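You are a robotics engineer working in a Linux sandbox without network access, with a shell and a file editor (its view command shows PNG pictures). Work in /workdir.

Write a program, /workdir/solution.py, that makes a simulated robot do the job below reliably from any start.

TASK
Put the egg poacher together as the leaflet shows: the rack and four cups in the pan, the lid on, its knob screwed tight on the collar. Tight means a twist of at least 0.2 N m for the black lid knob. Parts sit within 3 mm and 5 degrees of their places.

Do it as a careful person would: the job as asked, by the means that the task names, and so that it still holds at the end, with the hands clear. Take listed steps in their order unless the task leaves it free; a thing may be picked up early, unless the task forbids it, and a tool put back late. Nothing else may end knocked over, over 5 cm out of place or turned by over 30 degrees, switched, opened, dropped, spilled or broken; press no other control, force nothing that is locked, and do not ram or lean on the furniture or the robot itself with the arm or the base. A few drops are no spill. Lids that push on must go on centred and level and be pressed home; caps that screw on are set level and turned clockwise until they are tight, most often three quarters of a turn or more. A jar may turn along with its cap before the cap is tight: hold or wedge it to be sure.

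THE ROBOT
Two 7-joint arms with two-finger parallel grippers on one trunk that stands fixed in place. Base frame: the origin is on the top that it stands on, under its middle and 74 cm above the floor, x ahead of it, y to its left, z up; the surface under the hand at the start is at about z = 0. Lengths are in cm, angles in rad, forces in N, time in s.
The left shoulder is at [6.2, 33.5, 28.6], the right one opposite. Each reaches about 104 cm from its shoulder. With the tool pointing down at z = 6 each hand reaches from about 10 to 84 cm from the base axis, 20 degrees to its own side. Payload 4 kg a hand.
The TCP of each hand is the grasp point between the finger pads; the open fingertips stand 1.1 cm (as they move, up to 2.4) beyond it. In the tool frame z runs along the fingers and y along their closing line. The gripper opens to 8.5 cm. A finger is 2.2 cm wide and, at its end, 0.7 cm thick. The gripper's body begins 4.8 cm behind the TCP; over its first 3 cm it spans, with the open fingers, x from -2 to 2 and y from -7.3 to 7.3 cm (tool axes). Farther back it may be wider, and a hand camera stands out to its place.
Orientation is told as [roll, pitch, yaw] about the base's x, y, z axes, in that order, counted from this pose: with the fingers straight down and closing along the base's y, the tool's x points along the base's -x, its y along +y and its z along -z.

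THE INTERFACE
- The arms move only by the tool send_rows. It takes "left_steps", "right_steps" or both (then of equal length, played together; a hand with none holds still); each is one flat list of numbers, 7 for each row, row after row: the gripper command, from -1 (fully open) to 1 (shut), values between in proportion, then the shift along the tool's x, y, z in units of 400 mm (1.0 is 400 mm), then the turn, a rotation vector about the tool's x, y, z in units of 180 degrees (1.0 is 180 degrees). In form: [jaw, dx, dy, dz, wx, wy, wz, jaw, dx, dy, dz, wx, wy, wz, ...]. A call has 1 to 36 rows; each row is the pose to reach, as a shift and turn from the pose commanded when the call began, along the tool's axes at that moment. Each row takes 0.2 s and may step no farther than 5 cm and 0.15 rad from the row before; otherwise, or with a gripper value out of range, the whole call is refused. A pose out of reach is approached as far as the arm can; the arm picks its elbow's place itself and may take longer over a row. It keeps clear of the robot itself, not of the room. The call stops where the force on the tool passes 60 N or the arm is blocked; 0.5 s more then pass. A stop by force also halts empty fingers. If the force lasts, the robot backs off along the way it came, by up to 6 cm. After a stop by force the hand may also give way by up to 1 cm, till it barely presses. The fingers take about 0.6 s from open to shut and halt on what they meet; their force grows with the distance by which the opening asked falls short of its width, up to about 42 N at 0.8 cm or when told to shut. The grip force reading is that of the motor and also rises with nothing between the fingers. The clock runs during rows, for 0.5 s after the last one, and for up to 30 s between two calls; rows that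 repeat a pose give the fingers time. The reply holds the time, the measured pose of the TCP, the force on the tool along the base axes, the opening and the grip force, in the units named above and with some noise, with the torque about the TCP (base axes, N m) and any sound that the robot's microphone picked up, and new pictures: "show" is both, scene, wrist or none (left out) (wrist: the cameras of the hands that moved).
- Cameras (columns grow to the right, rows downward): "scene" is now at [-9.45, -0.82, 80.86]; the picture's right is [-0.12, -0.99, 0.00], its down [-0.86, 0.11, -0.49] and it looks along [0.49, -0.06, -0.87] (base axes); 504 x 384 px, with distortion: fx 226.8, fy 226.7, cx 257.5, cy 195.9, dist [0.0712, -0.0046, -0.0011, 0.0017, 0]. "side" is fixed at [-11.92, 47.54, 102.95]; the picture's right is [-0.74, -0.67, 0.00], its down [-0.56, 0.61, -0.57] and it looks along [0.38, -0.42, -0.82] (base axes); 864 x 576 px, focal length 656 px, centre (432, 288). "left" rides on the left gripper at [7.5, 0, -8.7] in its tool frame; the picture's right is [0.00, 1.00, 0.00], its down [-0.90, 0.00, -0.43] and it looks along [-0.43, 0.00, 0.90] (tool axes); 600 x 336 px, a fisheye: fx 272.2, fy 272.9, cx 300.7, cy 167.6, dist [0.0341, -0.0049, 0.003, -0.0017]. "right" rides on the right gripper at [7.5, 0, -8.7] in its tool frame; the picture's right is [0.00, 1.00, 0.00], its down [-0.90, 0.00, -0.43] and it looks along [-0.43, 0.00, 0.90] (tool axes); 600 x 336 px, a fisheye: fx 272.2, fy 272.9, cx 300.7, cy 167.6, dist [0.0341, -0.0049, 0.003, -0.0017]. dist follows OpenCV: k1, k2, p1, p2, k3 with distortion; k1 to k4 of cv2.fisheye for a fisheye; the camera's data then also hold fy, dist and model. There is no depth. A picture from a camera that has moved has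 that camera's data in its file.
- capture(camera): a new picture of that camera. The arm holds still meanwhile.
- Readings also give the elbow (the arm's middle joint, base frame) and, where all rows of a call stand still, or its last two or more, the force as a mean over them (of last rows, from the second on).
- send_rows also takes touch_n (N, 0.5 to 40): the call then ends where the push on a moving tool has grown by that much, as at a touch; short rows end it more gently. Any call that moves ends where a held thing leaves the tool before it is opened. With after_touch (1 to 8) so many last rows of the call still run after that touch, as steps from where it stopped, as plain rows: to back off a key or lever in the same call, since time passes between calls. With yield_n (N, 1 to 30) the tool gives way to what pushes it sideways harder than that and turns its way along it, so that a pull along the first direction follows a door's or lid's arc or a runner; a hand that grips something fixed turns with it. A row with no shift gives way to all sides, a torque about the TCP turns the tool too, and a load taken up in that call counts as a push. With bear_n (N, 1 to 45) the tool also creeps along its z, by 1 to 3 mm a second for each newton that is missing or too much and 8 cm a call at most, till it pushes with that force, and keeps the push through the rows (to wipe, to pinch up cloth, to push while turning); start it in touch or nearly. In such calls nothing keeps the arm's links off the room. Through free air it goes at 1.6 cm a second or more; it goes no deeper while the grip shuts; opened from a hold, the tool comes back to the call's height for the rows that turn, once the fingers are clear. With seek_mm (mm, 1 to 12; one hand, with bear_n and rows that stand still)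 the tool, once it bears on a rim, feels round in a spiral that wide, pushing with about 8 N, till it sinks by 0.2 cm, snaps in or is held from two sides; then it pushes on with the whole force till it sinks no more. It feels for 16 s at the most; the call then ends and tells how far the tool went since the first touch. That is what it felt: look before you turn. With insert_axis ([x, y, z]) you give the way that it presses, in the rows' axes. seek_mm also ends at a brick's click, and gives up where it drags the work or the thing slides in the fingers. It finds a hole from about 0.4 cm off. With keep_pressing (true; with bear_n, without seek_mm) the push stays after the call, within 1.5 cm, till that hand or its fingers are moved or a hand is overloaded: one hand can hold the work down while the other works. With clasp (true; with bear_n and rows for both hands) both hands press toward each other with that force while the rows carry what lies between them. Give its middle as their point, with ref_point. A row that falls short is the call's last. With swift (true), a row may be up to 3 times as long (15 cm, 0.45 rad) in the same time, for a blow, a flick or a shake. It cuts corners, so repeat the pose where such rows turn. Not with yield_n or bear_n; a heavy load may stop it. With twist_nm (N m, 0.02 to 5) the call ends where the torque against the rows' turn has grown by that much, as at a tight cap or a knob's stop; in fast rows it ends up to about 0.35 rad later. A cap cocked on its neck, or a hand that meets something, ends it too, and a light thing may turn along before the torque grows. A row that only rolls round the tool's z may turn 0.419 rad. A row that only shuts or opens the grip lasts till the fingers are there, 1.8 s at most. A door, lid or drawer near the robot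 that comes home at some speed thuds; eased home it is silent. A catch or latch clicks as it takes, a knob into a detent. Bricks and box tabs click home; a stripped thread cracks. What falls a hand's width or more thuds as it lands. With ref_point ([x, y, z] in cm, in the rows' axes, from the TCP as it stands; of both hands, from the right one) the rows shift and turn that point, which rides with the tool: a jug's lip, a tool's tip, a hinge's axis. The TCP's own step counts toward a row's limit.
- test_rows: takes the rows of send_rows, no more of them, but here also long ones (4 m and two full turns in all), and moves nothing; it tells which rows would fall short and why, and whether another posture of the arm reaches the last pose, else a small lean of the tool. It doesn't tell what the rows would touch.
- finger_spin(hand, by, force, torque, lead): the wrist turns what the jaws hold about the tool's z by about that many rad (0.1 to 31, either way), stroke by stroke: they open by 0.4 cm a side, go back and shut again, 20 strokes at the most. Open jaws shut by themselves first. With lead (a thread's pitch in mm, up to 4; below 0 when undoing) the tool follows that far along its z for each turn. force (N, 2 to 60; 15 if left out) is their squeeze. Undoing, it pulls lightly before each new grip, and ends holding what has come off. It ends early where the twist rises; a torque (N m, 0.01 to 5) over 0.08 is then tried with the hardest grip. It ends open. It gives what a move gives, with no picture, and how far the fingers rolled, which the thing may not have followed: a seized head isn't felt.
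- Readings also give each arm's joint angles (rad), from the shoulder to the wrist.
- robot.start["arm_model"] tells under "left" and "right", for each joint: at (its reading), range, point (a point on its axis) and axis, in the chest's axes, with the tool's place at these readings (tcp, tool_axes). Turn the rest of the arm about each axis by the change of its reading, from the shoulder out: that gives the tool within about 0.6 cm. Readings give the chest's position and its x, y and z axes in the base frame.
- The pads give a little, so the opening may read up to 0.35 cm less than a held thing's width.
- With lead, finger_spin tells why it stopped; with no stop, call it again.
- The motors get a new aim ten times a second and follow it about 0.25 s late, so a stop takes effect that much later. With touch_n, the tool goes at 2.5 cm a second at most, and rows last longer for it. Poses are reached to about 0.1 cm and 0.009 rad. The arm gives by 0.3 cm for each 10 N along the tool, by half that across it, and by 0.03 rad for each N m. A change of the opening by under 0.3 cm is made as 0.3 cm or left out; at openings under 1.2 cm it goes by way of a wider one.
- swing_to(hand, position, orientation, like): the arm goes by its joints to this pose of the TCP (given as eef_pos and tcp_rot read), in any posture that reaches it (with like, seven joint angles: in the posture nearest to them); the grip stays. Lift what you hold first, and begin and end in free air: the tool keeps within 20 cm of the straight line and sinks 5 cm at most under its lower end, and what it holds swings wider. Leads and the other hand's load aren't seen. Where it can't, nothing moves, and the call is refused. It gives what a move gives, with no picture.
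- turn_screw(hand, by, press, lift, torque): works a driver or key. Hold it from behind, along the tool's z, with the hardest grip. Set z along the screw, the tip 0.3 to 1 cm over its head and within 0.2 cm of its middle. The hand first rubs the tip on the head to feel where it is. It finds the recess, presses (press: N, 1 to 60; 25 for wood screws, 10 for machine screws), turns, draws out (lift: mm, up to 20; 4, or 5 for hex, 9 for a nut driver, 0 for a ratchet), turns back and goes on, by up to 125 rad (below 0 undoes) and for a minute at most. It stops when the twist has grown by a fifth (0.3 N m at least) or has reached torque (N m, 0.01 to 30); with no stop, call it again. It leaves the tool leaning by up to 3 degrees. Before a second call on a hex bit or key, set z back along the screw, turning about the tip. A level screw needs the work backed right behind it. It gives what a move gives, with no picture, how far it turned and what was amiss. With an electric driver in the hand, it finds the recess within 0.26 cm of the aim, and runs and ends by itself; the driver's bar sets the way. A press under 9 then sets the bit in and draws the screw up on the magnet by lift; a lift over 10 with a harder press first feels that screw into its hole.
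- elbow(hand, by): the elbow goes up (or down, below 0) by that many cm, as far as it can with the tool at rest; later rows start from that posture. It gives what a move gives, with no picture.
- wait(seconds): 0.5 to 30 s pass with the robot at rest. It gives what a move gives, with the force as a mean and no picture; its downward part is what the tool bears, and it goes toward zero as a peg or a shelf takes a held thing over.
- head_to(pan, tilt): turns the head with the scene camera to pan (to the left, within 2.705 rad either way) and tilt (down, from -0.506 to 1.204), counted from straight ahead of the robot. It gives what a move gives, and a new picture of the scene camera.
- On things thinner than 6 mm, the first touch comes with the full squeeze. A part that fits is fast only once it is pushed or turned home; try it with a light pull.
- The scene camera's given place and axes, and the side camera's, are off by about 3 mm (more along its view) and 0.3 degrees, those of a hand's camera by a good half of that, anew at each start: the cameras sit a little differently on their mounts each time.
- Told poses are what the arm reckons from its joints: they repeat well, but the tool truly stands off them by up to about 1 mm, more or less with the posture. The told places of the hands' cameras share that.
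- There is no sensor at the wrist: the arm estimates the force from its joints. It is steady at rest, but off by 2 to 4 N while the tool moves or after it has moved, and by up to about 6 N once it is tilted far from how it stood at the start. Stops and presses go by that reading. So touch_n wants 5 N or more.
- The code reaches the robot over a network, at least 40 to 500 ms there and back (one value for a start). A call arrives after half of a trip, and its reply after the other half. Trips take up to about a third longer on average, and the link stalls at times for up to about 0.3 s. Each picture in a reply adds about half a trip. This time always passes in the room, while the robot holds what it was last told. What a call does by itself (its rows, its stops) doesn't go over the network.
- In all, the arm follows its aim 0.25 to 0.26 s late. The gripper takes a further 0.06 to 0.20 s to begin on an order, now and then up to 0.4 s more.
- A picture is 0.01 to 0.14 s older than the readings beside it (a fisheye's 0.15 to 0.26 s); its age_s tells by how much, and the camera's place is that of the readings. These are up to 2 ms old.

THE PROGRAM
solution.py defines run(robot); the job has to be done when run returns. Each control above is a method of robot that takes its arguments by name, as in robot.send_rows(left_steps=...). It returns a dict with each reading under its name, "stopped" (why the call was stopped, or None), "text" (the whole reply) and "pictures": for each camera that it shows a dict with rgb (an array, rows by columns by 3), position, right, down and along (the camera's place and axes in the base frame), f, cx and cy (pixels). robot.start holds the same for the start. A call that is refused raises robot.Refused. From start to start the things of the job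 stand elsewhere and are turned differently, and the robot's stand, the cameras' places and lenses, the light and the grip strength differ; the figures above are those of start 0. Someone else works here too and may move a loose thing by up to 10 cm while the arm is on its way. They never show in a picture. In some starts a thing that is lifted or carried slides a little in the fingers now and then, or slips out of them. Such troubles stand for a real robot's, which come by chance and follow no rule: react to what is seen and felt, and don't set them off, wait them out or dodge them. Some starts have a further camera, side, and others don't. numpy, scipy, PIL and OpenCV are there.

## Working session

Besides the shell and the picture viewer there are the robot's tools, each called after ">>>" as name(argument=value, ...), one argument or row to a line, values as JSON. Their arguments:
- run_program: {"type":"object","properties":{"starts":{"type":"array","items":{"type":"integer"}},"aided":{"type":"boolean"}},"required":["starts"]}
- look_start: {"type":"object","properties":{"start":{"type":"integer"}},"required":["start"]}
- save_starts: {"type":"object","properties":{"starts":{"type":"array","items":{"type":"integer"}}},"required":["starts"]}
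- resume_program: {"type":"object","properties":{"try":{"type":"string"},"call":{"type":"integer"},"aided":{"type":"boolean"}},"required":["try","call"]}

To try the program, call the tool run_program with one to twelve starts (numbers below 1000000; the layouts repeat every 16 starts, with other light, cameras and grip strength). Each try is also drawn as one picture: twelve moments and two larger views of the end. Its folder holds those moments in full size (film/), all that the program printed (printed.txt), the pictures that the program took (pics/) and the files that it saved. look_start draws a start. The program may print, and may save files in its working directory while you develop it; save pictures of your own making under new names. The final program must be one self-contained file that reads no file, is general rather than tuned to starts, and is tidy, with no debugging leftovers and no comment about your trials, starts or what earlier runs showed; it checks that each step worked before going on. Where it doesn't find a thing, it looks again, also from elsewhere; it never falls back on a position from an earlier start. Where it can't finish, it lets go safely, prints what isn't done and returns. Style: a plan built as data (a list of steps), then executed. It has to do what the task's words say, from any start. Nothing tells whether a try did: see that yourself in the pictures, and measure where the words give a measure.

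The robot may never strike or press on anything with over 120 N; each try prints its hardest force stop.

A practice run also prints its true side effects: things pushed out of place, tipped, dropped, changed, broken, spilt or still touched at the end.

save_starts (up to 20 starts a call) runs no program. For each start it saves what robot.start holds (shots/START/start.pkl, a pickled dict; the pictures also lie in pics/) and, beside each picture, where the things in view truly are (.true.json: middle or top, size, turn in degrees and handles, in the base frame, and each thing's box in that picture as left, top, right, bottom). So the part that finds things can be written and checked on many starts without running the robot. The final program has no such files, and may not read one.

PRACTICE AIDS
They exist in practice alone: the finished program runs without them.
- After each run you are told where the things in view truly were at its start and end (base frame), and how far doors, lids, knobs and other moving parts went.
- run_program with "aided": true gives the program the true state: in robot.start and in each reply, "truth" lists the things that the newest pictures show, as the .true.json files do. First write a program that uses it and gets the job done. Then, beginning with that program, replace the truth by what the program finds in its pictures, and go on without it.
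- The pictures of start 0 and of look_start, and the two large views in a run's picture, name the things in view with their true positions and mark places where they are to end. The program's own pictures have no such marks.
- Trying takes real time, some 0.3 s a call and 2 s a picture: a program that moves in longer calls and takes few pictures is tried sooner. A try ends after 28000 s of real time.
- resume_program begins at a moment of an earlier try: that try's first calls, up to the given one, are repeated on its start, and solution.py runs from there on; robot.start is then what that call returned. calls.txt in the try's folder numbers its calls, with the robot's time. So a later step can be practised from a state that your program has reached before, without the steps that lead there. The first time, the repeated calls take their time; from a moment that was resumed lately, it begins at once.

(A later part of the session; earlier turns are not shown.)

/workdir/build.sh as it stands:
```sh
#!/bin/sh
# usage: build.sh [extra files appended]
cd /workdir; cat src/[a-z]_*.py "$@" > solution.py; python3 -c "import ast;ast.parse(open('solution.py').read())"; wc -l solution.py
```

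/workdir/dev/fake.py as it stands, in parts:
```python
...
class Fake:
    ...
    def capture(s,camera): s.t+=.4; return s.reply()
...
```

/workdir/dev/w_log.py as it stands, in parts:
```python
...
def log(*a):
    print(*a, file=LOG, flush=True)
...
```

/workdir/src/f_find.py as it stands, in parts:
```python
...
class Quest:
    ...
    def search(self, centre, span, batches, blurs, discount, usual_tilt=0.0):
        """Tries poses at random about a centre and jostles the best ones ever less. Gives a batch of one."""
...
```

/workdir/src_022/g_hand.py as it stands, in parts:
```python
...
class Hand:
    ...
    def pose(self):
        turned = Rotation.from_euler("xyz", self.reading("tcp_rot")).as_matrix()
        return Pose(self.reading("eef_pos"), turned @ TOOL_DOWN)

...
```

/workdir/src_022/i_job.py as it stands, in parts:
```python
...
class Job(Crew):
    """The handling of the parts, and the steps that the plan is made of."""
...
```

View /workdir/dev/k173.png

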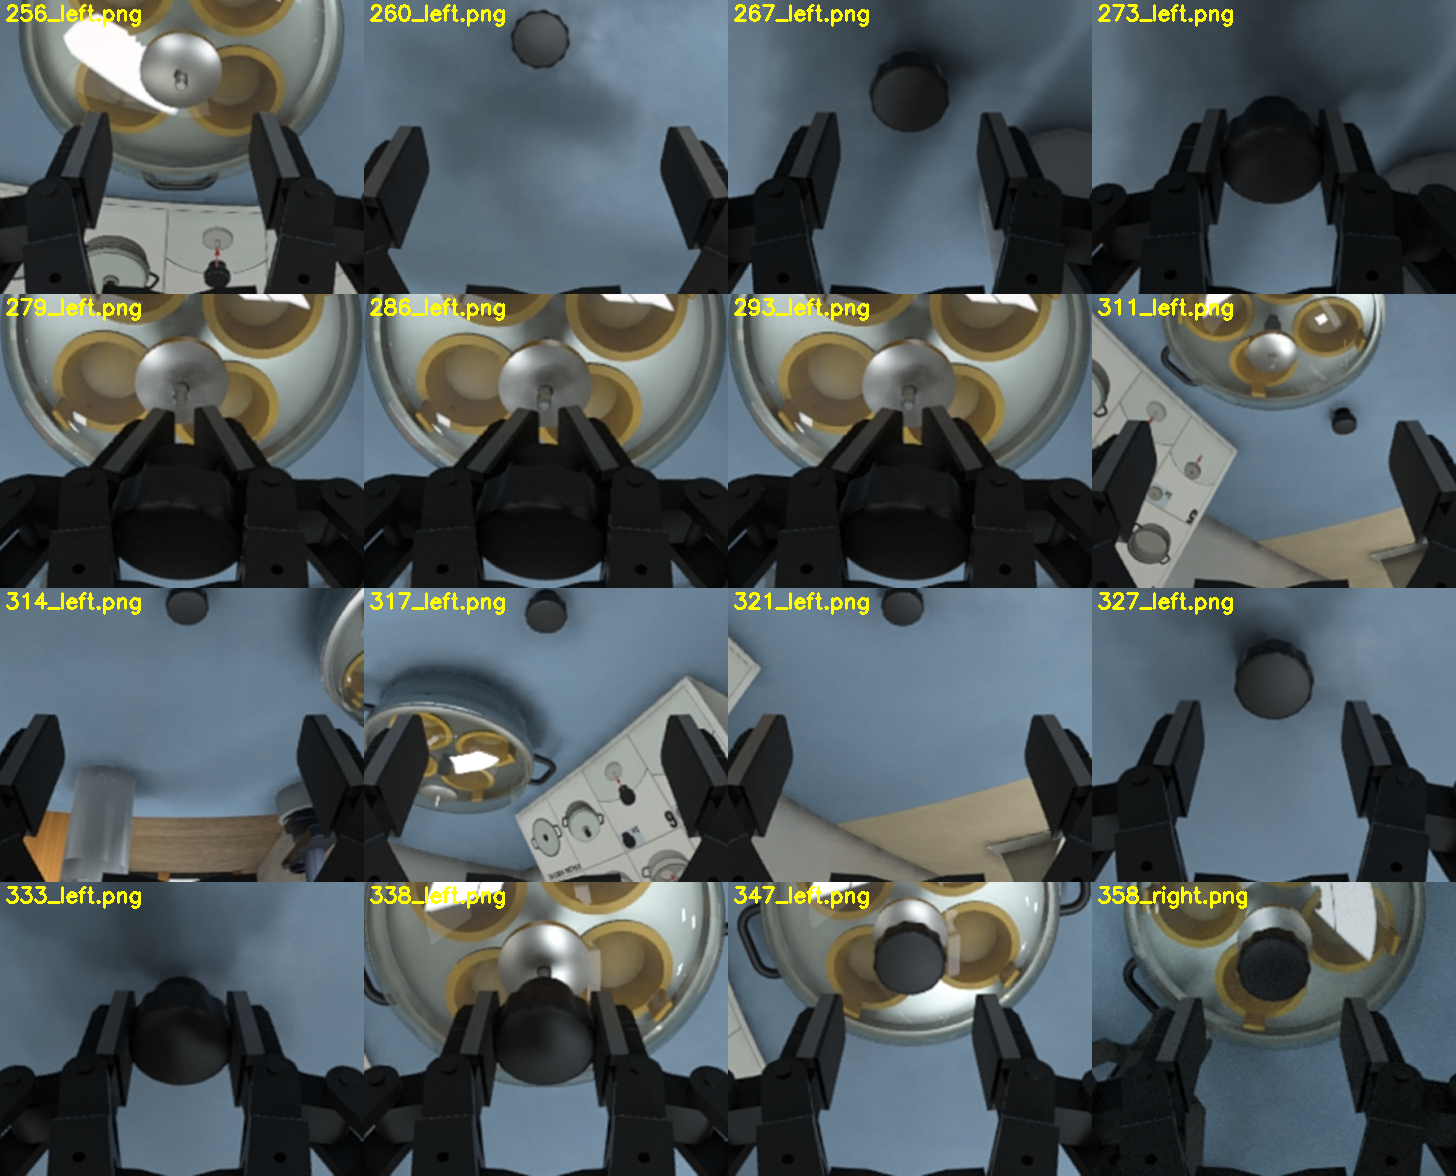

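```bash
cd /workdir; rm -rf src_023; cp -r src src_023; cp solution.py dev/final_024.py; grep -n "KNOB_GRIP =" src_0*/*.py; awk '/screw the knob/,0' runs/019_start100/log.txt | cut -c1-170 | tail -45
```

```text
src_015/e_parts.py:91:KNOB_GRIP = Grip(width=3.55, opening=5.2, release=4.8, tips=0.6, contact=2.05, leans=SLIGHT)
src_018/e_parts.py:106:KNOB_GRIP = Grip(width=3.55, opening=5.2, release=4.8, contact=2.05, depth=1.45, leans=SLIGHT)
src_019/e_parts.py:107:KNOB_GRIP = Grip(width=3.55, opening=5.2, release=4.8, contact=2.05, depth=1.45, leans=SLIGHT)
src_020/e_parts.py:107:KNOB_GRIP = Grip(width=3.55, opening=5.2, release=4.8, contact=2.05, depth=1.45, leans=SLIGHT)
src_021/e_parts.py:107:KNOB_GRIP = Grip(width=3.55, opening=5.2, release=4.8, contact=2.05, depth=1.45, leans=SLIGHT)
src_022/e_parts.py:107:KNOB_GRIP = Grip(width=3.55, opening=5.2, release=4.8, contact=2.05, depth=1.45, leans=SLIGHT)
src_023/e_parts.py:107:KNOB_GRIP = Grip(width=3.55, opening=5.2, release=4.8, contact=2.05, depth=1.45, leans=SLIGHT)
308 478.8 send_ r 1  [35.66, 9.21, 13.26] [0.007, 0.005, -0.389] w 3.55 36.8 F [0.2, 1.5, -0.1] Mz 0.1  
309    rest Mz 0.1 F [0.6, -0.7, 15.6] [0.4, 1.8, 0.1]
310 485.2 send_ r 23 {'twist_nm': 0.45} [35.63, 9.25, 13.16] [0.002, -0.003, 2.493] w 3.55 36.4 F [-0.5, 3.0, -0.5] Mz 0.07  
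311 486.1 send_ r 1  [35.64, 9.21, 13.18] [0.002, -0.002, 2.493] w 4.85 0.1 F [-0.8, -0.1, -0.3] Mz 0.03  
312    rest Mz 0.05 F [0.6, -0.8, 15.6] [-0.9, -0.1, -0.4]
313 490.9 send_ r 9  [35.63, 9.19, 13.17] [0.004, 0.007, -0.384] w 4.85 0.1 F [-1.2, -0.3, -0.4] Mz 0.06  
314 492.6 send_ r 1  [35.65, 9.25, 13.2] [0.005, 0.007, -0.391] w 3.55 36.4 F [-1.0, 0.4, -0.8] Mz 0.0  
315    rest Mz 0.0 F [0.5, -0.7, 15.7] [-1.2, 0.0, -0.9]
316 498.8 send_ r 23 {'twist_nm': 0.45} [35.67, 9.23, 13.15] [0.002, -0.007, 2.496] w 3.55 36.2 F [-0.1, -0.7, -0.7] Mz -0.11  
317 499.9 send_ r 1  [35.67, 9.22, 13.16] [0.002, -0.005, 2.495] w 4.85 0.1 F [-0.5, -1.0, -1.2] Mz -0.09  
318    rest Mz -0.09 F [0.5, -0.7, 15.6] [-0.6, -1.0, -1.2]
319 504.9 send_ r 9  [35.66, 9.18, 13.18] [0.007, 0.004, -0.386] w 4.85 0.1 F [-1.6, -0.3, 0.2] Mz 0.04  
320 505.8 send_ r 1  [35.67, 9.24, 13.2] [0.009, 0.003, -0.394] w 3.55 36.3 F [0.1, 2.4, 0.2] Mz 0.02  
321    rest Mz 0.02 F [0.5, -0.7, 15.5] [0.2, 2.4, 0.1]
322 512.1 send_ r 23 {'twist_nm': 0.45} [35.63, 9.26, 13.15] [0.003, -0.005, 2.49] w 3.55 37.0 F [-0.3, 2.1, 0.6] Mz 0.15  
323 513.0 send_ r 1  [35.63, 9.19, 13.2] [-0.004, 0.002, 2.491] w 4.77 0.0 F [-2.0, -0.8, 0.7] Mz -0.11  
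324    rest Mz -0.11 F [0.9, -1.7, 16.0] [-2.1, -0.9, 0.8]
325 517.9 send_ r 9  [35.64, 9.2, 13.19] [0.007, 0.005, -0.388] w 4.77 0.0 F [-2.0, -1.2, -0.1] Mz -0.03  
326 519.3 send_ r 1  [35.66, 9.24, 13.22] [0.007, 0.003, -0.389] w 3.51 37.4 F [-1.9, -1.4, -0.3] Mz 0.01  
327    rest Mz 0.01 F [0.7, -1.5, 16.0] [-1.8, -1.5, -0.4]
328 523.5 send_ r 23 {'twist_nm': 0.45} [35.62, 9.28, 13.2] [0.002, 0.005, -2.014] w 3.51 36.7 F [-2.9, -0.7, 1.0] Mz -0.14 stopped in row 12 (right hand): the torque gre
329 524.5 send_ r 1  [35.65, 9.24, 13.18] [0.002, 0.005, -2.013] w 4.77 0.1 F [-2.4, -1.8, 0.2] Mz 0.0  
330    rest Mz 0.0 F [0.4, -1.3, 0.9] [-2.6, -1.8, 0.2]
331 526.7 send_ l 3  [27.13, 4.56, 10.76] [-0.005, -0.798, 0.53] w 1.48 0.6 F [-0.6, -0.8, 15.1] Mz 0.02  
332 528.9 send_ r 5  [35.62, 9.25, 13.2] [0.002, -0.005, -0.386] w 4.77 0.1 F [-1.6, -0.6, -2.0] Mz -0.01  
333 530.5 send_ r 1  [35.62, 9.29, 13.22] [0.002, -0.005, -0.388] w 3.55 35.8 F [-0.9, 1.9, -1.7] Mz -0.04  
334    rest Mz 0.0 F [-1.5, -0.9, 14.6] [-1.0, 2.4, -1.5]
335 532.5 send_ r 23 {'twist_nm': 0.45} [35.59, 9.28, 13.22] [0.002, -0.003, -0.433] w 3.55 36.6 F [-2.5, -0.2, -2.0] Mz 0.06 stopped in row 2 (right hand): the torque gr
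336 533.6 send_ l 3  [27.03, 4.38, 10.7] [-0.015, -0.803, 0.537] w 1.48 0.4 F [-0.7, -2.2, 14.4] Mz -0.04  
337 534.6 send_ r 2  [35.6, 9.25, 13.21] [0.004, -0.005, -0.463] w 3.55 36.7 F [0.4, -0.3, -0.2] Mz 0.24  
338    rest Mz 0.37 F [-1.8, -1.3, 13.6] [-0.5, -2.3, 0.6]
339 536.6 send_ r 2  [35.62, 9.25, 13.21] [0.0, -0.005, -0.496] w 3.55 36.6 F [-0.1, -1.7, 0.6] Mz 0.61  
340    rest Mz 0.14 F [-2.7, -0.7, 13.5] [-0.1, -0.8, 2.3]
341 538.6 send_ r 2  [35.62, 9.26, 13.2] [0.002, -0.002, -0.537] w 3.51 36.9 F [-0.6, 0.2, 0.4] Mz 0.55  
342    rest Mz 0.41 F [-3.0, -0.3, 14.0] [-1.4, -0.3, 0.3]
343 540.5 send_ r 2  [35.62, 9.26, 13.19] [0.004, 0.0, -0.578] w 3.51 36.6 F [-0.6, 0.4, 0.2] Mz 0.56  
344    rest Mz 0.46 F [-3.4, 0.1, 14.2] [-1.0, 0.1, 0.0]
345 542.8 send_ r 1  [35.63, 9.26, 13.2] [0.001, 0.0, -0.593] w 4.77 0.0 F [-0.4, -0.5, 0.0] Mz -0.03  
346    rest Mz -0.04 F [-3.2, -0.1, 13.7] [-0.8, -0.3, 0.0]
347 545.0 send_ r 3  [35.57, 9.27, 19.7] [0.003, 0.0, -0.593] w 4.77 0.1 F [-0.5, -0.5, -2.0] Mz -0.18  
348 546.3 send_ l 4  [27.06, 4.48, 19.27] [-0.007, -0.794, 0.531] w 1.48 0.0 F [0.6, -0.9, -0.5] Mz -0.04  
===== let go and take the hands away 546.3
349 551.1 swing r 0.02  [30.37, -32.92, 67.39] [-0.002, 0.641, -3.142] w 4.77 0.1 F [-1.5, -2.5, -2.6] Mz 0.11  
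350 551.9 send_ l 1  [27.06, 4.52, 19.75] [-0.005, -0.796, 0.531] w 1.48 0.1 F [0.7, -0.7, -0.6] Mz -0.05  
351 556.5 swing l 0.0  [30.31, 32.87, 67.36] [-0.001, 0.642, 3.138] w 1.48 0.1 F [-0.5, -0.6, 0.4] Mz -0.14  
```

```bash
cd /workdir; cat > dev/w_tq.py <<'EOF'


# ======== dev wrapper: true turn of knob on lid
_twist = Job.twist
def twist(self, hand):
    m = _twist(self, hand)
    T = {t["name"].split()[-1]: t for t in self.rig.robot.capture(camera=hand.side).get("truth") or ()}
    y = {k: T[k]["yaw"] for k in ("knob", "lid", "pan") if k in T}
    log("      TRUE", y, "knob-lid", (y.get("knob", 0) - y.get("lid", 0)) % 360, T.get("knob", {}).get("centre"), "hand %.1f" % np.degrees(hand.pose.yaw))
    return m
Job.twist = twist
EOF
./build.sh dev/w_log.py dev/w_cmp.py dev/w_tq.py
```

```text
1975 solution.py
```

>>> run_program(
  starts=[164,173],
  aided=true,
)

```text
start 164: the program ran to its end; ended at 803 s after 450 calls; force stops 0; side effects: none; picture: runs/025_start164/film.png
truly, at the start (base frame, cm): poacher pan middle [35.4, 9.4, 2.8], turned -90.0 degrees; poacher rack middle [43.4, 36.9, 1.4], turned -70.0 degrees; poaching cup middle [15.6, 22.4, 2.3], turned -7.0 degrees; poaching cup middle [21.5, 38.2, 2.3], turned 54.0 degrees; poaching cup middle [15.9, 57.4, 2.3], turned -65.0 degrees; poaching cup middle [17.4, -1.5, 2.3], turned -31.0 degrees; glass poacher lid middle [47.9, -30.6, 3.3], turned -151.0 degrees; steel lid collar middle [16.6, -14.0, 0.5], turned 17.0 degrees; black lid knob middle [29.4, -25.0, 1.4], turned 51.0 degrees; egg poacher leaflet middle [66.8, 9.4, 13.3], turned -90.0 degrees
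truly, at the end (base frame, cm): poacher pan middle [35.5, 9.3, 2.8], turned -91.0 degrees; poacher rack middle [35.6, 9.3, 5.8], turned -91.0 degrees; poaching cup middle [31.7, 5.6, 4.4], turned -136.0 degrees; poaching cup middle [31.7, 13.2, 4.4], turned 134.0 degrees; poaching cup middle [39.1, 5.6, 4.4], turned -46.0 degrees; poaching cup middle [39.4, 13.1, 4.4], turned 45.0 degrees; glass poacher lid middle [35.6, 9.2, 8.2], turned -4.0 degrees; steel lid collar middle [35.6, 9.2, 9.7], turned 104.0 degrees; black lid knob middle [35.6, 9.2, 11.6], turned 28.0 degrees
screw the knob tight: the knob did not get tight
The egg poacher is put together.
real s 1655 sim 744.1

start 173: the program ran to its end; ended at 599 s after 381 calls; force stops 0; side effects: none; picture: runs/025_start173/film.png
truly, at the start (base frame, cm): poacher pan middle [38.2, -1.0, 2.8], turned -175.0 degrees; poacher rack middle [43.4, 26.9, 1.4], turned -70.0 degrees; poaching cup middle [16.9, 8.5, 2.3], turned 13.0 degrees; poaching cup middle [23.7, 31.3, 2.3], turned 41.0 degrees; poaching cup middle [38.7, 49.6, 2.3], turned 16.0 degrees; poaching cup middle [23.0, -25.6, 2.3], turned -98.0 degrees; glass poacher lid middle [42.8, -26.5, 3.3], turned -80.0 degrees; steel lid collar middle [25.0, -34.8, 0.5], turned -105.0 degrees; black lid knob middle [17.7, -35.5, 1.4], turned 36.0 degrees; egg poacher leaflet middle [66.8, -0.6, 13.3], turned -90.0 degrees
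truly, at the end (base frame, cm): poacher pan middle [38.2, -1.0, 2.8], turned -175.0 degrees; poacher rack middle [38.2, -1.0, 5.8], turned -175.0 degrees; poaching cup middle [41.8, 3.2, 4.4], turned 50.0 degrees; poaching cup middle [34.2, 2.4, 4.4], turned 140.0 degrees; poaching cup middle [42.3, -4.4, 4.4], turned -40.0 degrees; poaching cup middle [34.9, -5.2, 4.4], turned -129.0 degrees; glass poacher lid middle [38.4, -1.1, 8.2], turned -9.0 degrees; steel lid collar middle [38.4, -1.1, 9.7], turned -20.0 degrees; black lid knob middle [38.4, -1.1, 11.6], turned 17.0 degrees
set cup 1 into the rack: the cup slipped out of the fingers
The egg poacher is put together.
real s 1076 sim 451.8
```

```bash
cd /workdir; ./build.sh; cmp solution.py dev/final_024.py && echo restored; awk '/screw the knob/,0' runs/025_start164/log.txt | cut -c1-175 | sed -n '55,200p'
```

```text
1841 solution.py
restored
313 556.7 send_ r 9  [35.28, 9.62, 13.16] [-0.004, -0.003, -0.391] w 4.81 0.1 F [-0.3, -0.4, -0.3] Mz 0.01  
314 558.4 send_ r 1  [35.29, 9.6, 13.19] [-0.002, -0.004, -0.393] w 3.55 19.8 F [0.4, -0.1, -0.1] Mz 0.02  
315    rest Mz 0.01 F [-2.0, -0.9, 15.3] [0.4, 0.0, 0.0]
      TRUE {'knob': 141.0, 'lid': -16.0, 'pan': -90.0} knob-lid 157.0 [35.4, 9.6, 11.7] hand 157.5
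316 565.4 send_ r 23 {'twist_nm': 0.45} [35.5, 9.5, 13.14] [-0.002, 0.002, 2.482] w 3.55 20.0 F [2.0, -1.9, 1.4] Mz -0.17  
317 566.7 send_ r 1  [35.26, 9.65, 13.25] [-0.001, 0.002, 2.49] w 4.81 0.1 F [-1.1, 0.1, 1.7] Mz -0.18  
318    rest Mz -0.18 F [-2.2, -0.7, 15.3] [-1.2, 0.0, 1.7]
      TRUE {'knob': -54.0, 'lid': -16.0, 'pan': -90.0} knob-lid 322.0 [35.4, 9.6, 11.7] hand -37.3
319 572.2 send_ r 9  [35.29, 9.64, 13.2] [0.002, 0.0, -0.393] w 4.81 0.0 F [-0.8, 0.8, 0.5] Mz -0.16  
320 574.1 send_ r 1  [35.29, 9.66, 13.22] [0.0, -0.002, -0.396] w 3.55 19.4 F [-0.5, 0.5, 1.0] Mz -0.15  
321    rest Mz -0.15 F [-1.8, -0.7, 15.1] [-0.4, 0.6, 1.1]
      TRUE {'knob': -54.0, 'lid': -16.0, 'pan': -90.0} knob-lid 322.0 [35.4, 9.6, 11.7] hand 157.3
322 581.0 send_ r 23 {'twist_nm': 0.45} [35.5, 9.51, 13.17] [0.0, 0.005, 2.487] w 3.55 19.6 F [2.9, 0.0, 2.6] Mz -0.11  
323 582.2 send_ r 1  [35.26, 9.63, 13.16] [0.003, 0.0, 2.489] w 4.81 0.0 F [-0.5, 1.2, 1.7] Mz -0.09  
324    rest Mz -0.08 F [-2.0, -0.9, 15.3] [-0.4, 1.2, 1.7]
      TRUE {'knob': 111.0, 'lid': -16.0, 'pan': -90.0} knob-lid 127.0 [35.4, 9.6, 11.6] hand -37.4
325 587.8 send_ r 9  [35.28, 9.65, 13.21] [0.002, 0.003, -0.389] w 4.81 0.1 F [-0.5, -0.6, 0.9] Mz -0.25  
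326 589.7 send_ r 1  [35.29, 9.65, 13.19] [0.002, 0.002, -0.393] w 3.55 19.6 F [-0.3, -0.7, 1.0] Mz -0.24  
327    rest Mz -0.23 F [-1.7, -0.6, 15.2] [-0.2, -0.6, 1.0]
      TRUE {'knob': 111.0, 'lid': -16.0, 'pan': -90.0} knob-lid 127.0 [35.4, 9.6, 11.6] hand 157.5
328 596.3 send_ r 23 {'twist_nm': 0.45} [35.45, 9.55, 13.16] [0.005, 0.0, -2.524] w 3.55 20.2 F [1.1, 1.1, 1.5] Mz -0.23 stopped in row 16 (right hand): the torque grew by the
329 597.7 send_ r 1  [35.45, 9.55, 13.16] [0.003, 0.0, -2.522] w 4.81 0.0 F [0.2, 0.5, 1.1] Mz -0.15  
330    rest Mz -0.16 F [-0.7, -0.1, 1.3] [0.2, 0.5, 1.1]
      TRUE {'knob': 30.0, 'lid': -12.0, 'pan': -90.0} knob-lid 42.0 [35.4, 9.5, 11.6] hand 35.5
331 600.6 send_ l 3  [27.05, 4.84, 10.78] [-0.007, -0.796, 0.526] w 1.52 0.0 F [-1.4, 1.0, 15.5] Mz -0.01  
332 603.5 send_ r 6  [35.46, 9.5, 13.12] [0.003, -0.005, -0.391] w 4.81 0.1 F [-1.1, 0.0, 2.0] Mz 0.09  
333 605.2 send_ r 1  [35.47, 9.5, 13.15] [0.004, -0.005, -0.393] w 3.55 19.9 F [-1.3, 0.0, 1.9] Mz 0.17  
334    rest Mz 0.14 F [-1.3, 0.6, 15.7] [-1.1, -0.7, 1.9]
      TRUE {'knob': 30.0, 'lid': -12.0, 'pan': -90.0} knob-lid 42.0 [35.4, 9.5, 11.6] hand 157.5
335 615.0 send_ r 23 {'twist_nm': 0.45} [35.38, 9.42, 13.08] [0.006, 0.002, 2.498] w 3.51 19.7 F [-0.2, -3.0, 1.7] Mz 0.21  
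336 616.4 send_ r 1  [35.41, 9.54, 13.19] [-0.002, 0.002, 2.49] w 4.81 0.1 F [0.0, 0.7, 2.3] Mz -0.14  
337    rest Mz -0.12 F [-1.0, 0.7, 15.6] [0.0, 0.6, 2.2]
      TRUE {'knob': 27.0, 'lid': -14.0, 'pan': -90.0} knob-lid 41.0 [35.5, 9.3, 11.6] hand -37.3
338 621.9 send_ r 9  [35.41, 9.49, 13.14] [0.002, -0.001, -0.389] w 4.81 0.1 F [-1.1, -0.1, 1.7] Mz -0.1  
339 623.7 send_ r 1  [35.4, 9.45, 13.17] [-0.002, -0.002, -0.393] w 3.55 19.5 F [-2.2, -2.1, 2.0] Mz -0.01  
340    rest Mz -0.06 F [-0.2, 1.0, 15.0] [-1.7, -2.8, 3.8]
      TRUE {'knob': 27.0, 'lid': -13.0, 'pan': -90.0} knob-lid 40.0 [35.5, 9.4, 11.6] hand 157.5
341 633.4 send_ r 23 {'twist_nm': 0.45} [35.41, 9.44, 13.09] [0.002, 0.007, 2.494] w 3.51 20.1 F [0.6, -2.5, 1.3] Mz 0.16  
342 634.7 send_ r 1  [35.41, 9.56, 13.15] [0.002, 0.007, 2.493] w 4.81 0.0 F [-0.6, 0.0, 1.5] Mz -0.18  
343    rest Mz -0.19 F [-0.7, 1.0, 15.7] [-0.7, -0.1, 1.5]
      TRUE {'knob': 25.0, 'lid': -14.0, 'pan': -90.0} knob-lid 39.0 [35.5, 9.4, 11.6] hand -37.1
344 640.4 send_ r 9  [35.4, 9.55, 13.14] [0.002, -0.005, -0.394] w 4.81 0.1 F [-0.7, 1.5, 2.0] Mz -0.07  
345 642.2 send_ r 1  [35.36, 9.48, 13.16] [-0.002, -0.005, -0.396] w 3.55 19.9 F [-2.8, 0.1, 1.3] Mz -0.19  
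346    rest Mz -0.12 F [0.1, 0.7, 15.1] [-2.9, -0.7, 2.7]
      TRUE {'knob': 25.0, 'lid': -13.0, 'pan': -90.0} knob-lid 38.0 [35.6, 9.4, 11.6] hand 157.3
347 651.5 send_ r 23 {'twist_nm': 0.45} [35.47, 9.38, 13.08] [0.007, 0.003, 3.061] w 3.55 20.3 F [-2.2, -0.4, 0.9] Mz -0.07 stopped in row 21 (right hand): the torque grew by 
348 652.6 send_ r 1  [35.52, 9.31, 13.08] [0.007, 0.003, 3.061] w 4.81 0.1 F [-0.9, -0.3, 0.7] Mz -0.06  
349    rest Mz -0.06 F [-0.5, -0.4, 0.7] [-0.8, -0.3, 0.7]
      TRUE {'knob': 29.0, 'lid': -9.0, 'pan': -90.0} knob-lid 38.0 [35.6, 9.4, 11.6] hand -4.6
350 655.5 send_ l 3  [27.01, 4.75, 10.73] [-0.017, -0.803, 0.53] w 1.52 0.1 F [-1.3, 0.6, 14.9] Mz -0.04  
351 659.1 send_ r 8  [35.47, 9.32, 13.01] [-0.002, -0.005, -0.391] w 4.81 0.0 F [-1.3, 0.6, 1.7] Mz -0.02  
352 660.5 send_ r 1  [35.51, 9.39, 13.15] [0.002, -0.005, -0.395] w 3.55 19.6 F [-1.6, 3.0, 2.5] Mz 0.02  
353    rest Mz 0.02 F [-1.1, 0.4, 14.9] [-1.5, 3.0, 4.0]
      TRUE {'knob': 29.0, 'lid': -9.0, 'pan': -90.0} knob-lid 38.0 [35.5, 9.4, 11.6] hand 157.4
354 670.6 send_ r 23 {'twist_nm': 0.45} [35.47, 9.41, 13.05] [0.0, 0.009, 2.501] w 3.51 20.6 F [0.1, 2.8, 1.4] Mz 0.15  
355 671.7 send_ r 1  [35.49, 9.27, 13.04] [0.0, 0.009, 2.491] w 4.81 0.0 F [-1.1, 0.7, 1.8] Mz -0.17  
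356    rest Mz -0.17 F [-1.6, 0.3, 15.4] [-1.2, 0.8, 1.9]
      TRUE {'knob': 27.0, 'lid': -9.0, 'pan': -90.0} knob-lid 36.0 [35.6, 9.3, 11.6] hand -37.3
357 677.5 send_ r 9  [35.52, 9.29, 13.05] [-0.005, -0.012, -0.391] w 4.81 0.1 F [-1.4, 0.1, 1.4] Mz -0.07  
358 679.4 send_ r 1  [35.57, 9.33, 13.1] [-0.003, -0.012, -0.395] w 3.55 20.1 F [-0.4, 2.5, 1.5] Mz -0.06  
359    rest Mz -0.14 F [-1.3, 0.0, 14.6] [0.2, 1.6, 3.4]
      TRUE {'knob': 27.0, 'lid': -9.0, 'pan': -90.0} knob-lid 36.0 [35.6, 9.3, 11.6] hand 157.5
360 691.0 send_ r 23 {'twist_nm': 0.45} [35.46, 9.36, 13.02] [0.0, 0.007, 2.492] w 3.51 19.7 F [-0.4, 4.1, 0.5] Mz 0.22  
361 692.9 send_ r 1  [35.45, 9.3, 13.03] [0.0, 0.007, 2.492] w 4.81 0.1 F [-1.7, 0.0, -0.2] Mz -0.1  
362    rest Mz -0.09 F [-1.6, 0.1, 15.1] [-1.1, 0.7, 0.1]
      TRUE {'knob': 25.0, 'lid': -9.0, 'pan': -90.0} knob-lid 34.0 [35.6, 9.3, 11.6] hand -37.2
363 698.6 send_ r 9  [35.53, 9.3, 13.04] [-0.002, -0.005, -0.393] w 4.81 0.1 F [-0.8, 0.7, 0.9] Mz -0.11  
364 699.9 send_ r 1  [35.51, 9.33, 13.04] [0.0, -0.005, -0.396] w 3.55 19.6 F [0.1, 1.7, 1.9] Mz -0.19  
365    rest Mz -0.14 F [-1.6, 0.3, 15.9] [-0.2, 2.5, 0.9]
      TRUE {'knob': 25.0, 'lid': -9.0, 'pan': -90.0} knob-lid 34.0 [35.6, 9.3, 11.6] hand 157.3
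366 707.7 send_ r 23 {'twist_nm': 0.45} [35.54, 9.37, 13.01] [0.01, -0.002, -2.359] w 3.55 19.7 F [-2.0, 0.6, 1.2] Mz 0.09 stopped in row 14 (right hand): the torque grew by t
367 709.2 send_ r 1  [35.58, 9.36, 13.01] [0.012, -0.002, -2.359] w 4.81 0.1 F [-1.7, 0.1, 1.3] Mz 0.13  
368    rest Mz 0.13 F [-0.3, 0.2, 1.0] [-1.6, 0.2, 1.3]
      TRUE {'knob': 26.0, 'lid': -7.0, 'pan': -90.0} knob-lid 33.0 [35.6, 9.4, 11.6] hand 44.8
!!!!! SETBACK the knob did not get tight
369 712.3 send_ l 4  [26.99, 4.72, 19.8] [-0.021, -0.799, 0.531] w 1.52 0.1 F [0.3, -0.5, 0.5] Mz -0.06  
370 713.6 send_ r 3  [35.62, 9.31, 19.63] [0.01, -0.002, -2.359] w 4.81 0.0 F [-1.0, 1.1, 0.4] Mz -0.16  
371 718.6 swing r 0.0  [30.33, -32.83, 67.31] [0.002, 0.642, -3.136] w 4.81 0.1 F [-1.1, 0.9, 1.6] Mz -0.25  
372 721.8 swing l 0.0  [43.32, 5.02, 26.08] [0.0, -0.302, 2.618] w 1.52 0.0 F [1.2, -2.3, 1.5] Mz -0.13  
373 723.4 send_ l 1  [43.33, 5.02, 26.08] [0.0, -0.302, 2.617] w 8.51 0.1 F [1.2, -2.3, 1.5] Mz -0.13  
374    rest Mz -0.13 F [1.2, -2.3, 1.6] [-1.1, 1.1, 1.6]
    track lid true [35.6   9.4   4.95] belief-true [-0.1   0.13 -0.05] yaw 0.0 tilt 0.0 / 0 moved [ 0.24 -0.14  0.  ] fits (1.00 0.83 0.02)
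376 730.3 swing l 0.02  [27.33, 4.76, 16.85] [0.002, -0.786, 0.52] w 8.51 0.0 F [1.5, -0.5, 1.0] Mz 0.14  
377 731.8 send_ l 1  [27.35, 4.75, 16.86] [0.0, -0.783, 0.523] w 1.48 0.0 F [1.4, -0.6, 1.2] Mz 0.14  
378 732.9 send_ l 2  [27.33, 4.88, 12.43] [0.002, -0.789, 0.524] w 1.44 0.2 F [0.1, -0.8, 0.8] Mz 0.08  
379    rest Mz 0.05 F [0.1, -0.4, 1.0] [-1.1, 1.6, 1.6]
380 736.8 send_ l 11 {'touch_n': 6.0} [27.3, 4.8, 10.83] [0.0, -0.787, 0.524] w 1.48 0.1 F [-0.2, -0.1, 1.0] Mz 0.03 stopped in row 10 (left hand): the force on the tool chang
381 738.1 send_ l 3  [27.3, 4.75, 10.8] [-0.009, -0.793, 0.532] w 1.44 0.1 F [-1.1, 1.0, 15.3] Mz 0.05  
382 741.8 swing r 0.01  [35.46, 9.57, 19.17] [-0.002, -0.003, -1.833] w 4.81 0.2 F [0.2, 0.5, 2.1] Mz -0.01  
383 742.9 send_ r 1  [35.48, 9.56, 19.2] [-0.002, -0.002, -1.833] w 5.21 0.1 F [0.1, 0.5, 2.2] Mz 0.0  
384    rest Mz 0.01 F [-0.7, 0.0, 15.7] [0.1, 0.4, 2.1]
    track lid true [35.6   9.4   4.85] belief-true [-0.13 -0.    0.05] yaw 0.0 tilt 0.0 / 0 moved [-0.03 -0.13  0.  ] fits (0.89 0.87 0.02)
386 745.7 send_ r 2  [35.53, 9.41, 15.62] [0.005, 0.002, -1.833] w 5.21 0.1 F [-0.5, 0.2, 1.2] Mz -0.05  
387 747.4 send_ r 5 {'touch_n': 8.0} [35.46, 9.36, 13.18] [-0.002, -0.004, -1.833] w 5.21 0.0 F [-0.1, 1.3, 2.0] Mz 0.03  
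388 749.5 send_ r 5  [35.46, 9.36, 13.22] [0.004, 0.004, -0.131] w 5.21 0.0 F [-0.7, 0.7, 1.8] Mz -0.12  
389 751.3 send_ r 1  [35.44, 9.38, 13.23] [0.002, 0.004, -0.133] w 3.55 19.7 F [0.0, 2.2, 1.7] Mz -0.09  
390    rest Mz -0.17 F [-0.7, -0.1, 16.3] [0.5, 2.0, 1.8]
      TRUE {'knob': 26.0, 'lid': -7.0, 'pan': -90.0} knob-lid 33.0 [35.6, 9.4, 11.6] hand 172.4
391 760.4 send_ r 23 {'twist_nm': 0.45} [35.44, 9.3, 13.13] [0.002, -0.005, -2.803] w 3.55 20.1 F [-1.1, 1.3, 2.0] Mz -0.11 stopped in row 19 (right hand): the torque grew by 
392 761.7 send_ r 1  [35.48, 9.27, 13.12] [0.002, -0.005, -2.799] w 4.81 0.0 F [-1.0, 1.1, 2.3] Mz -0.03  
393    rest Mz -0.03 F [0.3, -0.1, 1.1] [-0.9, 1.1, 2.3]
      TRUE {'knob': 27.0, 'lid': -6.0, 'pan': -90.0} knob-lid 33.0 [35.6, 9.3, 11.6] hand 19.6
394 764.8 send_ l 3  [27.25, 4.73, 10.8] [-0.012, -0.799, 0.532] w 1.44 0.0 F [-1.3, 1.1, 16.2] Mz -0.04  
395 767.9 send_ r 7  [35.54, 9.23, 13.18] [-0.002, 0.007, -0.131] w 4.81 0.1 F [0.1, 0.9, -0.1] Mz -0.19  
396 769.2 send_ r 1  [35.54, 9.28, 13.17] [-0.002, 0.007, -0.134] w 3.55 20.2 F [1.0, 1.2, 2.1] Mz -0.25  
397    rest Mz -0.14 F [-1.2, 0.6, 16.4] [0.7, 1.6, 0.3]
      TRUE {'knob': 27.0, 'lid': -6.0, 'pan': -90.0} knob-lid 33.0 [35.6, 9.3, 11.6] hand 172.4
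398 776.0 send_ r 23 {'twist_nm': 0.45} [35.54, 9.22, 13.09] [-0.002, -0.002, -1.73] w 3.55 19.8 F [-0.4, 0.9, 0.5] Mz -0.19 stopped in row 12 (right hand): the torque grew by
399 777.3 send_ l 3  [27.26, 4.64, 10.82] [-0.01, -0.806, 0.531] w 1.48 0.3 F [-1.4, 0.0, 15.5] Mz -0.03  
400 778.5 send_ r 2  [35.57, 9.19, 13.09] [-0.004, -0.002, -1.758] w 3.55 19.6 F [-0.6, -0.2, 0.9] Mz 0.22  
401    rest Mz 0.15 F [-1.3, -0.1, 15.7] [-0.2, -0.2, 0.7]
      TRUE {'knob': 28.0, 'lid': -4.0, 'pan': -91.0} knob-lid 32.0 [35.6, 9.2, 11.6] hand 79.1
402 781.2 send_ r 2  [35.57, 9.19, 13.08] [-0.004, -0.002, -1.794] w 3.55 19.8 F [-0.3, 0.4, 0.6] Mz 0.24  
403    rest Mz 0.17 F [-1.4, 0.0, 15.9] [-0.1, 0.6, 0.6]
      TRUE {'knob': 28.0, 'lid': -4.0, 'pan': -91.0} knob-lid 32.0 [35.6, 9.2, 11.6] hand 77.1
404 783.9 send_ r 2  [35.58, 9.2, 13.08] [-0.004, -0.002, -1.834] w 3.55 20.2 F [-0.2, 0.1, 0.4] Mz 0.23  
405    rest Mz 0.16 F [-1.4, 0.1, 15.8] [-0.1, 0.5, 0.5]
      TRUE {'knob': 28.0, 'lid': -4.0, 'pan': -91.0} knob-lid 32.0 [35.6, 9.2, 11.6] hand 74.7
406 786.7 send_ r 2  [35.58, 9.2, 13.08] [-0.004, 0.0, -1.873] w 3.51 19.6 F [0.1, -0.5, 1.0] Mz 0.24  
407    rest Mz 0.19 F [-1.4, 0.1, 15.8] [-0.4, -0.8, 1.3]
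      TRUE {'knob': 28.0, 'lid': -4.0, 'pan': -91.0} knob-lid 32.0 [35.6, 9.2, 11.6] hand 72.5
408 789.4 send_ r 1  [35.58, 9.19, 13.08] [-0.004, 0.0, -1.887] w 4.81 0.1 F [-0.4, -0.7, 1.3] Mz -0.08  
409    rest Mz -0.08 F [-1.4, 0.0, 15.8] [-0.5, -0.6, 1.3]
      TRUE {'knob': 28.0, 'lid': -4.0, 'pan': -91.0} knob-lid 32.0 [35.6, 9.2, 11.6] hand 71.9
410 792.3 send_ r 3  [35.56, 9.21, 19.61] [-0.004, 0.0, -1.887] w 4.81 0.1 F [-0.7, 0.9, 1.2] Mz -0.21  
411 793.6 send_ l 3  [27.28, 4.73, 19.22] [-0.014, -0.796, 0.533] w 1.48 0.0 F [1.2, -0.1, 0.5] Mz -0.12  
===== let go and take the hands away 793.6
412 797.4 swing r 0.01  [30.36, -32.8, 67.34] [-0.003, 0.64, -3.138] w 4.81 0.0 F [-0.3, 1.1, 1.0] Mz -0.33  
413 798.4 send_ l 1  [27.28, 4.77, 19.74] [-0.014, -0.798, 0.533] w 1.48 0.0 F [-0.2, -0.2, 1.1] Mz -0.21  
414 803.2 swing l 0.0  [30.33, 32.84, 67.4] [-0.004, 0.644, 3.138] w 1.44 0.0 F [0.6, -1.2, 1.6] Mz 0.01  
```

```bash
cd /workdir/runs; cat > ../dev/t73.py <<'EOF'
import re,glob,numpy as np
F=[];G=[];rows=[]
for f in sorted(glob.glob('/workdir/runs/0*/log.txt')):
    if int(f.split('/')[3][:3])<16: continue
    s=open(f).read()
    if '===== screw' not in s: continue
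    L=s[s.index('===== screw'):].split('\n'); L=[l for l in L if 'TRUE' not in l]
    idle=[];S=[]
    mz=lambda l: float(re.search(r'Mz (\S+)',l)[1])
    for i,l in enumerate(L):
        if 'SETBACK' in l: break
        if 'twist_nm' in l:
            idle.append(mz(L[i-1])); g=float(re.search(r' w \S+ (\S+)',l)[1])
            j=next((k for k in range(i+1,len(L)) if re.search(r' w [45]\.\d+ ',L[k]) and 'rest' in L[k+1]),None)
            if j is None: break
            S.append(('stopped' in l,mz(l)-np.mean(idle),mz(l)-mz(L[j+1]))); idle.append(mz(L[j+1]))
    if not S: continue
    G.append(g); first=next((k for k,x in enumerate(S) if x[0]),len(S))
    F+=[x[1:] for x in S[:first]]
    if any(x[1]>.15 or x[2]>.15 for x in S[:first]) or len(S)-first>2: print(f.split('/')[3],g,' '.join(('S' if x[0] else '%.2f/%.2f'%x[1:]) for x in S))
F=np.array(F); print(len(G),len(F),np.percentile(F,[0,1,50,95,99,100],axis=0).T.round(2)); print(np.sort(G).round())
EOF
python3 ../dev/t73.py
```

```text
017_start73 28.5 0.20/0.07 0.05/-0.02 0.07/0.00 0.02/-0.01 0.12/0.11 0.13/0.08 0.08/0.09 S S
017_start74 38.8 0.18/-0.01 -0.04/-0.02 -0.02/0.08 0.13/0.09 0.08/0.02 0.12/0.14 0.06/0.05 S S
017_start76 32.8 0.04/0.03 0.02/-0.01 0.13/0.04 0.00/0.01 0.05/0.12 0.05/0.00 0.05/0.03 S S S
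017_start77 36.1 0.00/0.02 -0.00/-0.19 0.00/0.16 -0.01/0.01 0.02/0.09 -0.02/0.02 0.05/0.06 S S
017_start78 39.7 -0.02/-0.02 -0.09/-0.01 -0.06/0.02 -0.24/-0.10 0.09/0.12 0.00/0.15 0.07/-0.05 S S
017_start80 21.6 -0.07/0.06 -0.04/-0.11 0.02/0.19 -0.08/-0.12 0.08/-0.04 -0.01/-0.03 -0.16/-0.01 S S
017_start81 39.8 0.23/0.00 0.03/-0.06 -0.04/0.06 0.09/-0.01 0.19/0.12 -0.09/-0.02 -0.02/-0.01 S S
017_start83 34.7 0.22/0.03 0.01/0.05 0.06/0.04 0.11/0.05 -0.05/0.02 0.04/0.02 -0.00/0.03 S S
019_start100 36.6 0.14/0.05 0.05/-0.05 -0.05/0.09 -0.01/-0.01 0.00/0.02 -0.17/-0.02 0.10/0.26 S S
019_start103 41.5 -0.15/-0.16 -0.13/0.06 0.11/0.05 0.02/-0.03 -0.06/-0.15 -0.13/0.04 0.05/0.16 S S
019_start104 40.9 0.17/0.04 0.05/0.07 0.08/0.06 0.05/0.11 -0.06/0.06 0.12/0.02 0.05/0.05 S S
019_start105 27.9 0.00/0.05 0.10/0.06 0.11/0.04 0.10/-0.02 0.13/0.03 0.20/0.05 0.07/0.05 S S
019_start106 28.3 0.19/0.01 0.03/-0.13 -0.03/-0.04 -0.05/0.11 -0.03/0.02 -0.24/-0.21 -0.04/0.02 S S S
019_start107 26.1 -0.15/-0.22 0.01/0.03 0.09/0.16 0.13/0.07 0.11/0.07 0.12/0.07 -0.04/-0.02 S S
019_start109 32.6 -0.11/-0.09 0.03/0.00 -0.03/0.02 0.04/0.11 0.05/0.06 0.04/0.16 0.02/0.12 S S
019_start110 38.9 0.11/0.00 S 0.25/0.32 -0.01/0.01 -0.01/0.06 0.13/0.05 0.07/0.00 S S
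019_start111 33.6 0.08/0.04 0.16/0.06 0.09/0.06 -0.13/0.11 -0.06/0.01 0.27/-0.01 0.00/0.06 S S
025_start164 19.7 -0.01/0.07 -0.02/0.09 0.00/0.01 -0.01/0.01 0.07/-0.02 -0.09/0.01 -0.02/-0.03 S 0.30/0.33 0.25/0.35 S 0.24/0.32 0.32/0.31 S
025_start173 39.0 0.04/0.03 0.01/-0.02 0.12/0.16 0.04/-0.04 0.01/0.09 0.04/0.00 -0.02/0.03 S S
25 169 [[-0.24 -0.23  0.01  0.17  0.22  0.27]
 [-0.22 -0.2   0.02  0.13  0.17  0.26]]
[20. 22. 24. 26. 28. 28. 28. 30. 31. 32. 33. 33. 33. 34. 35. 36. 36. 37.
 39. 39. 39. 40. 40. 41. 42.]
```

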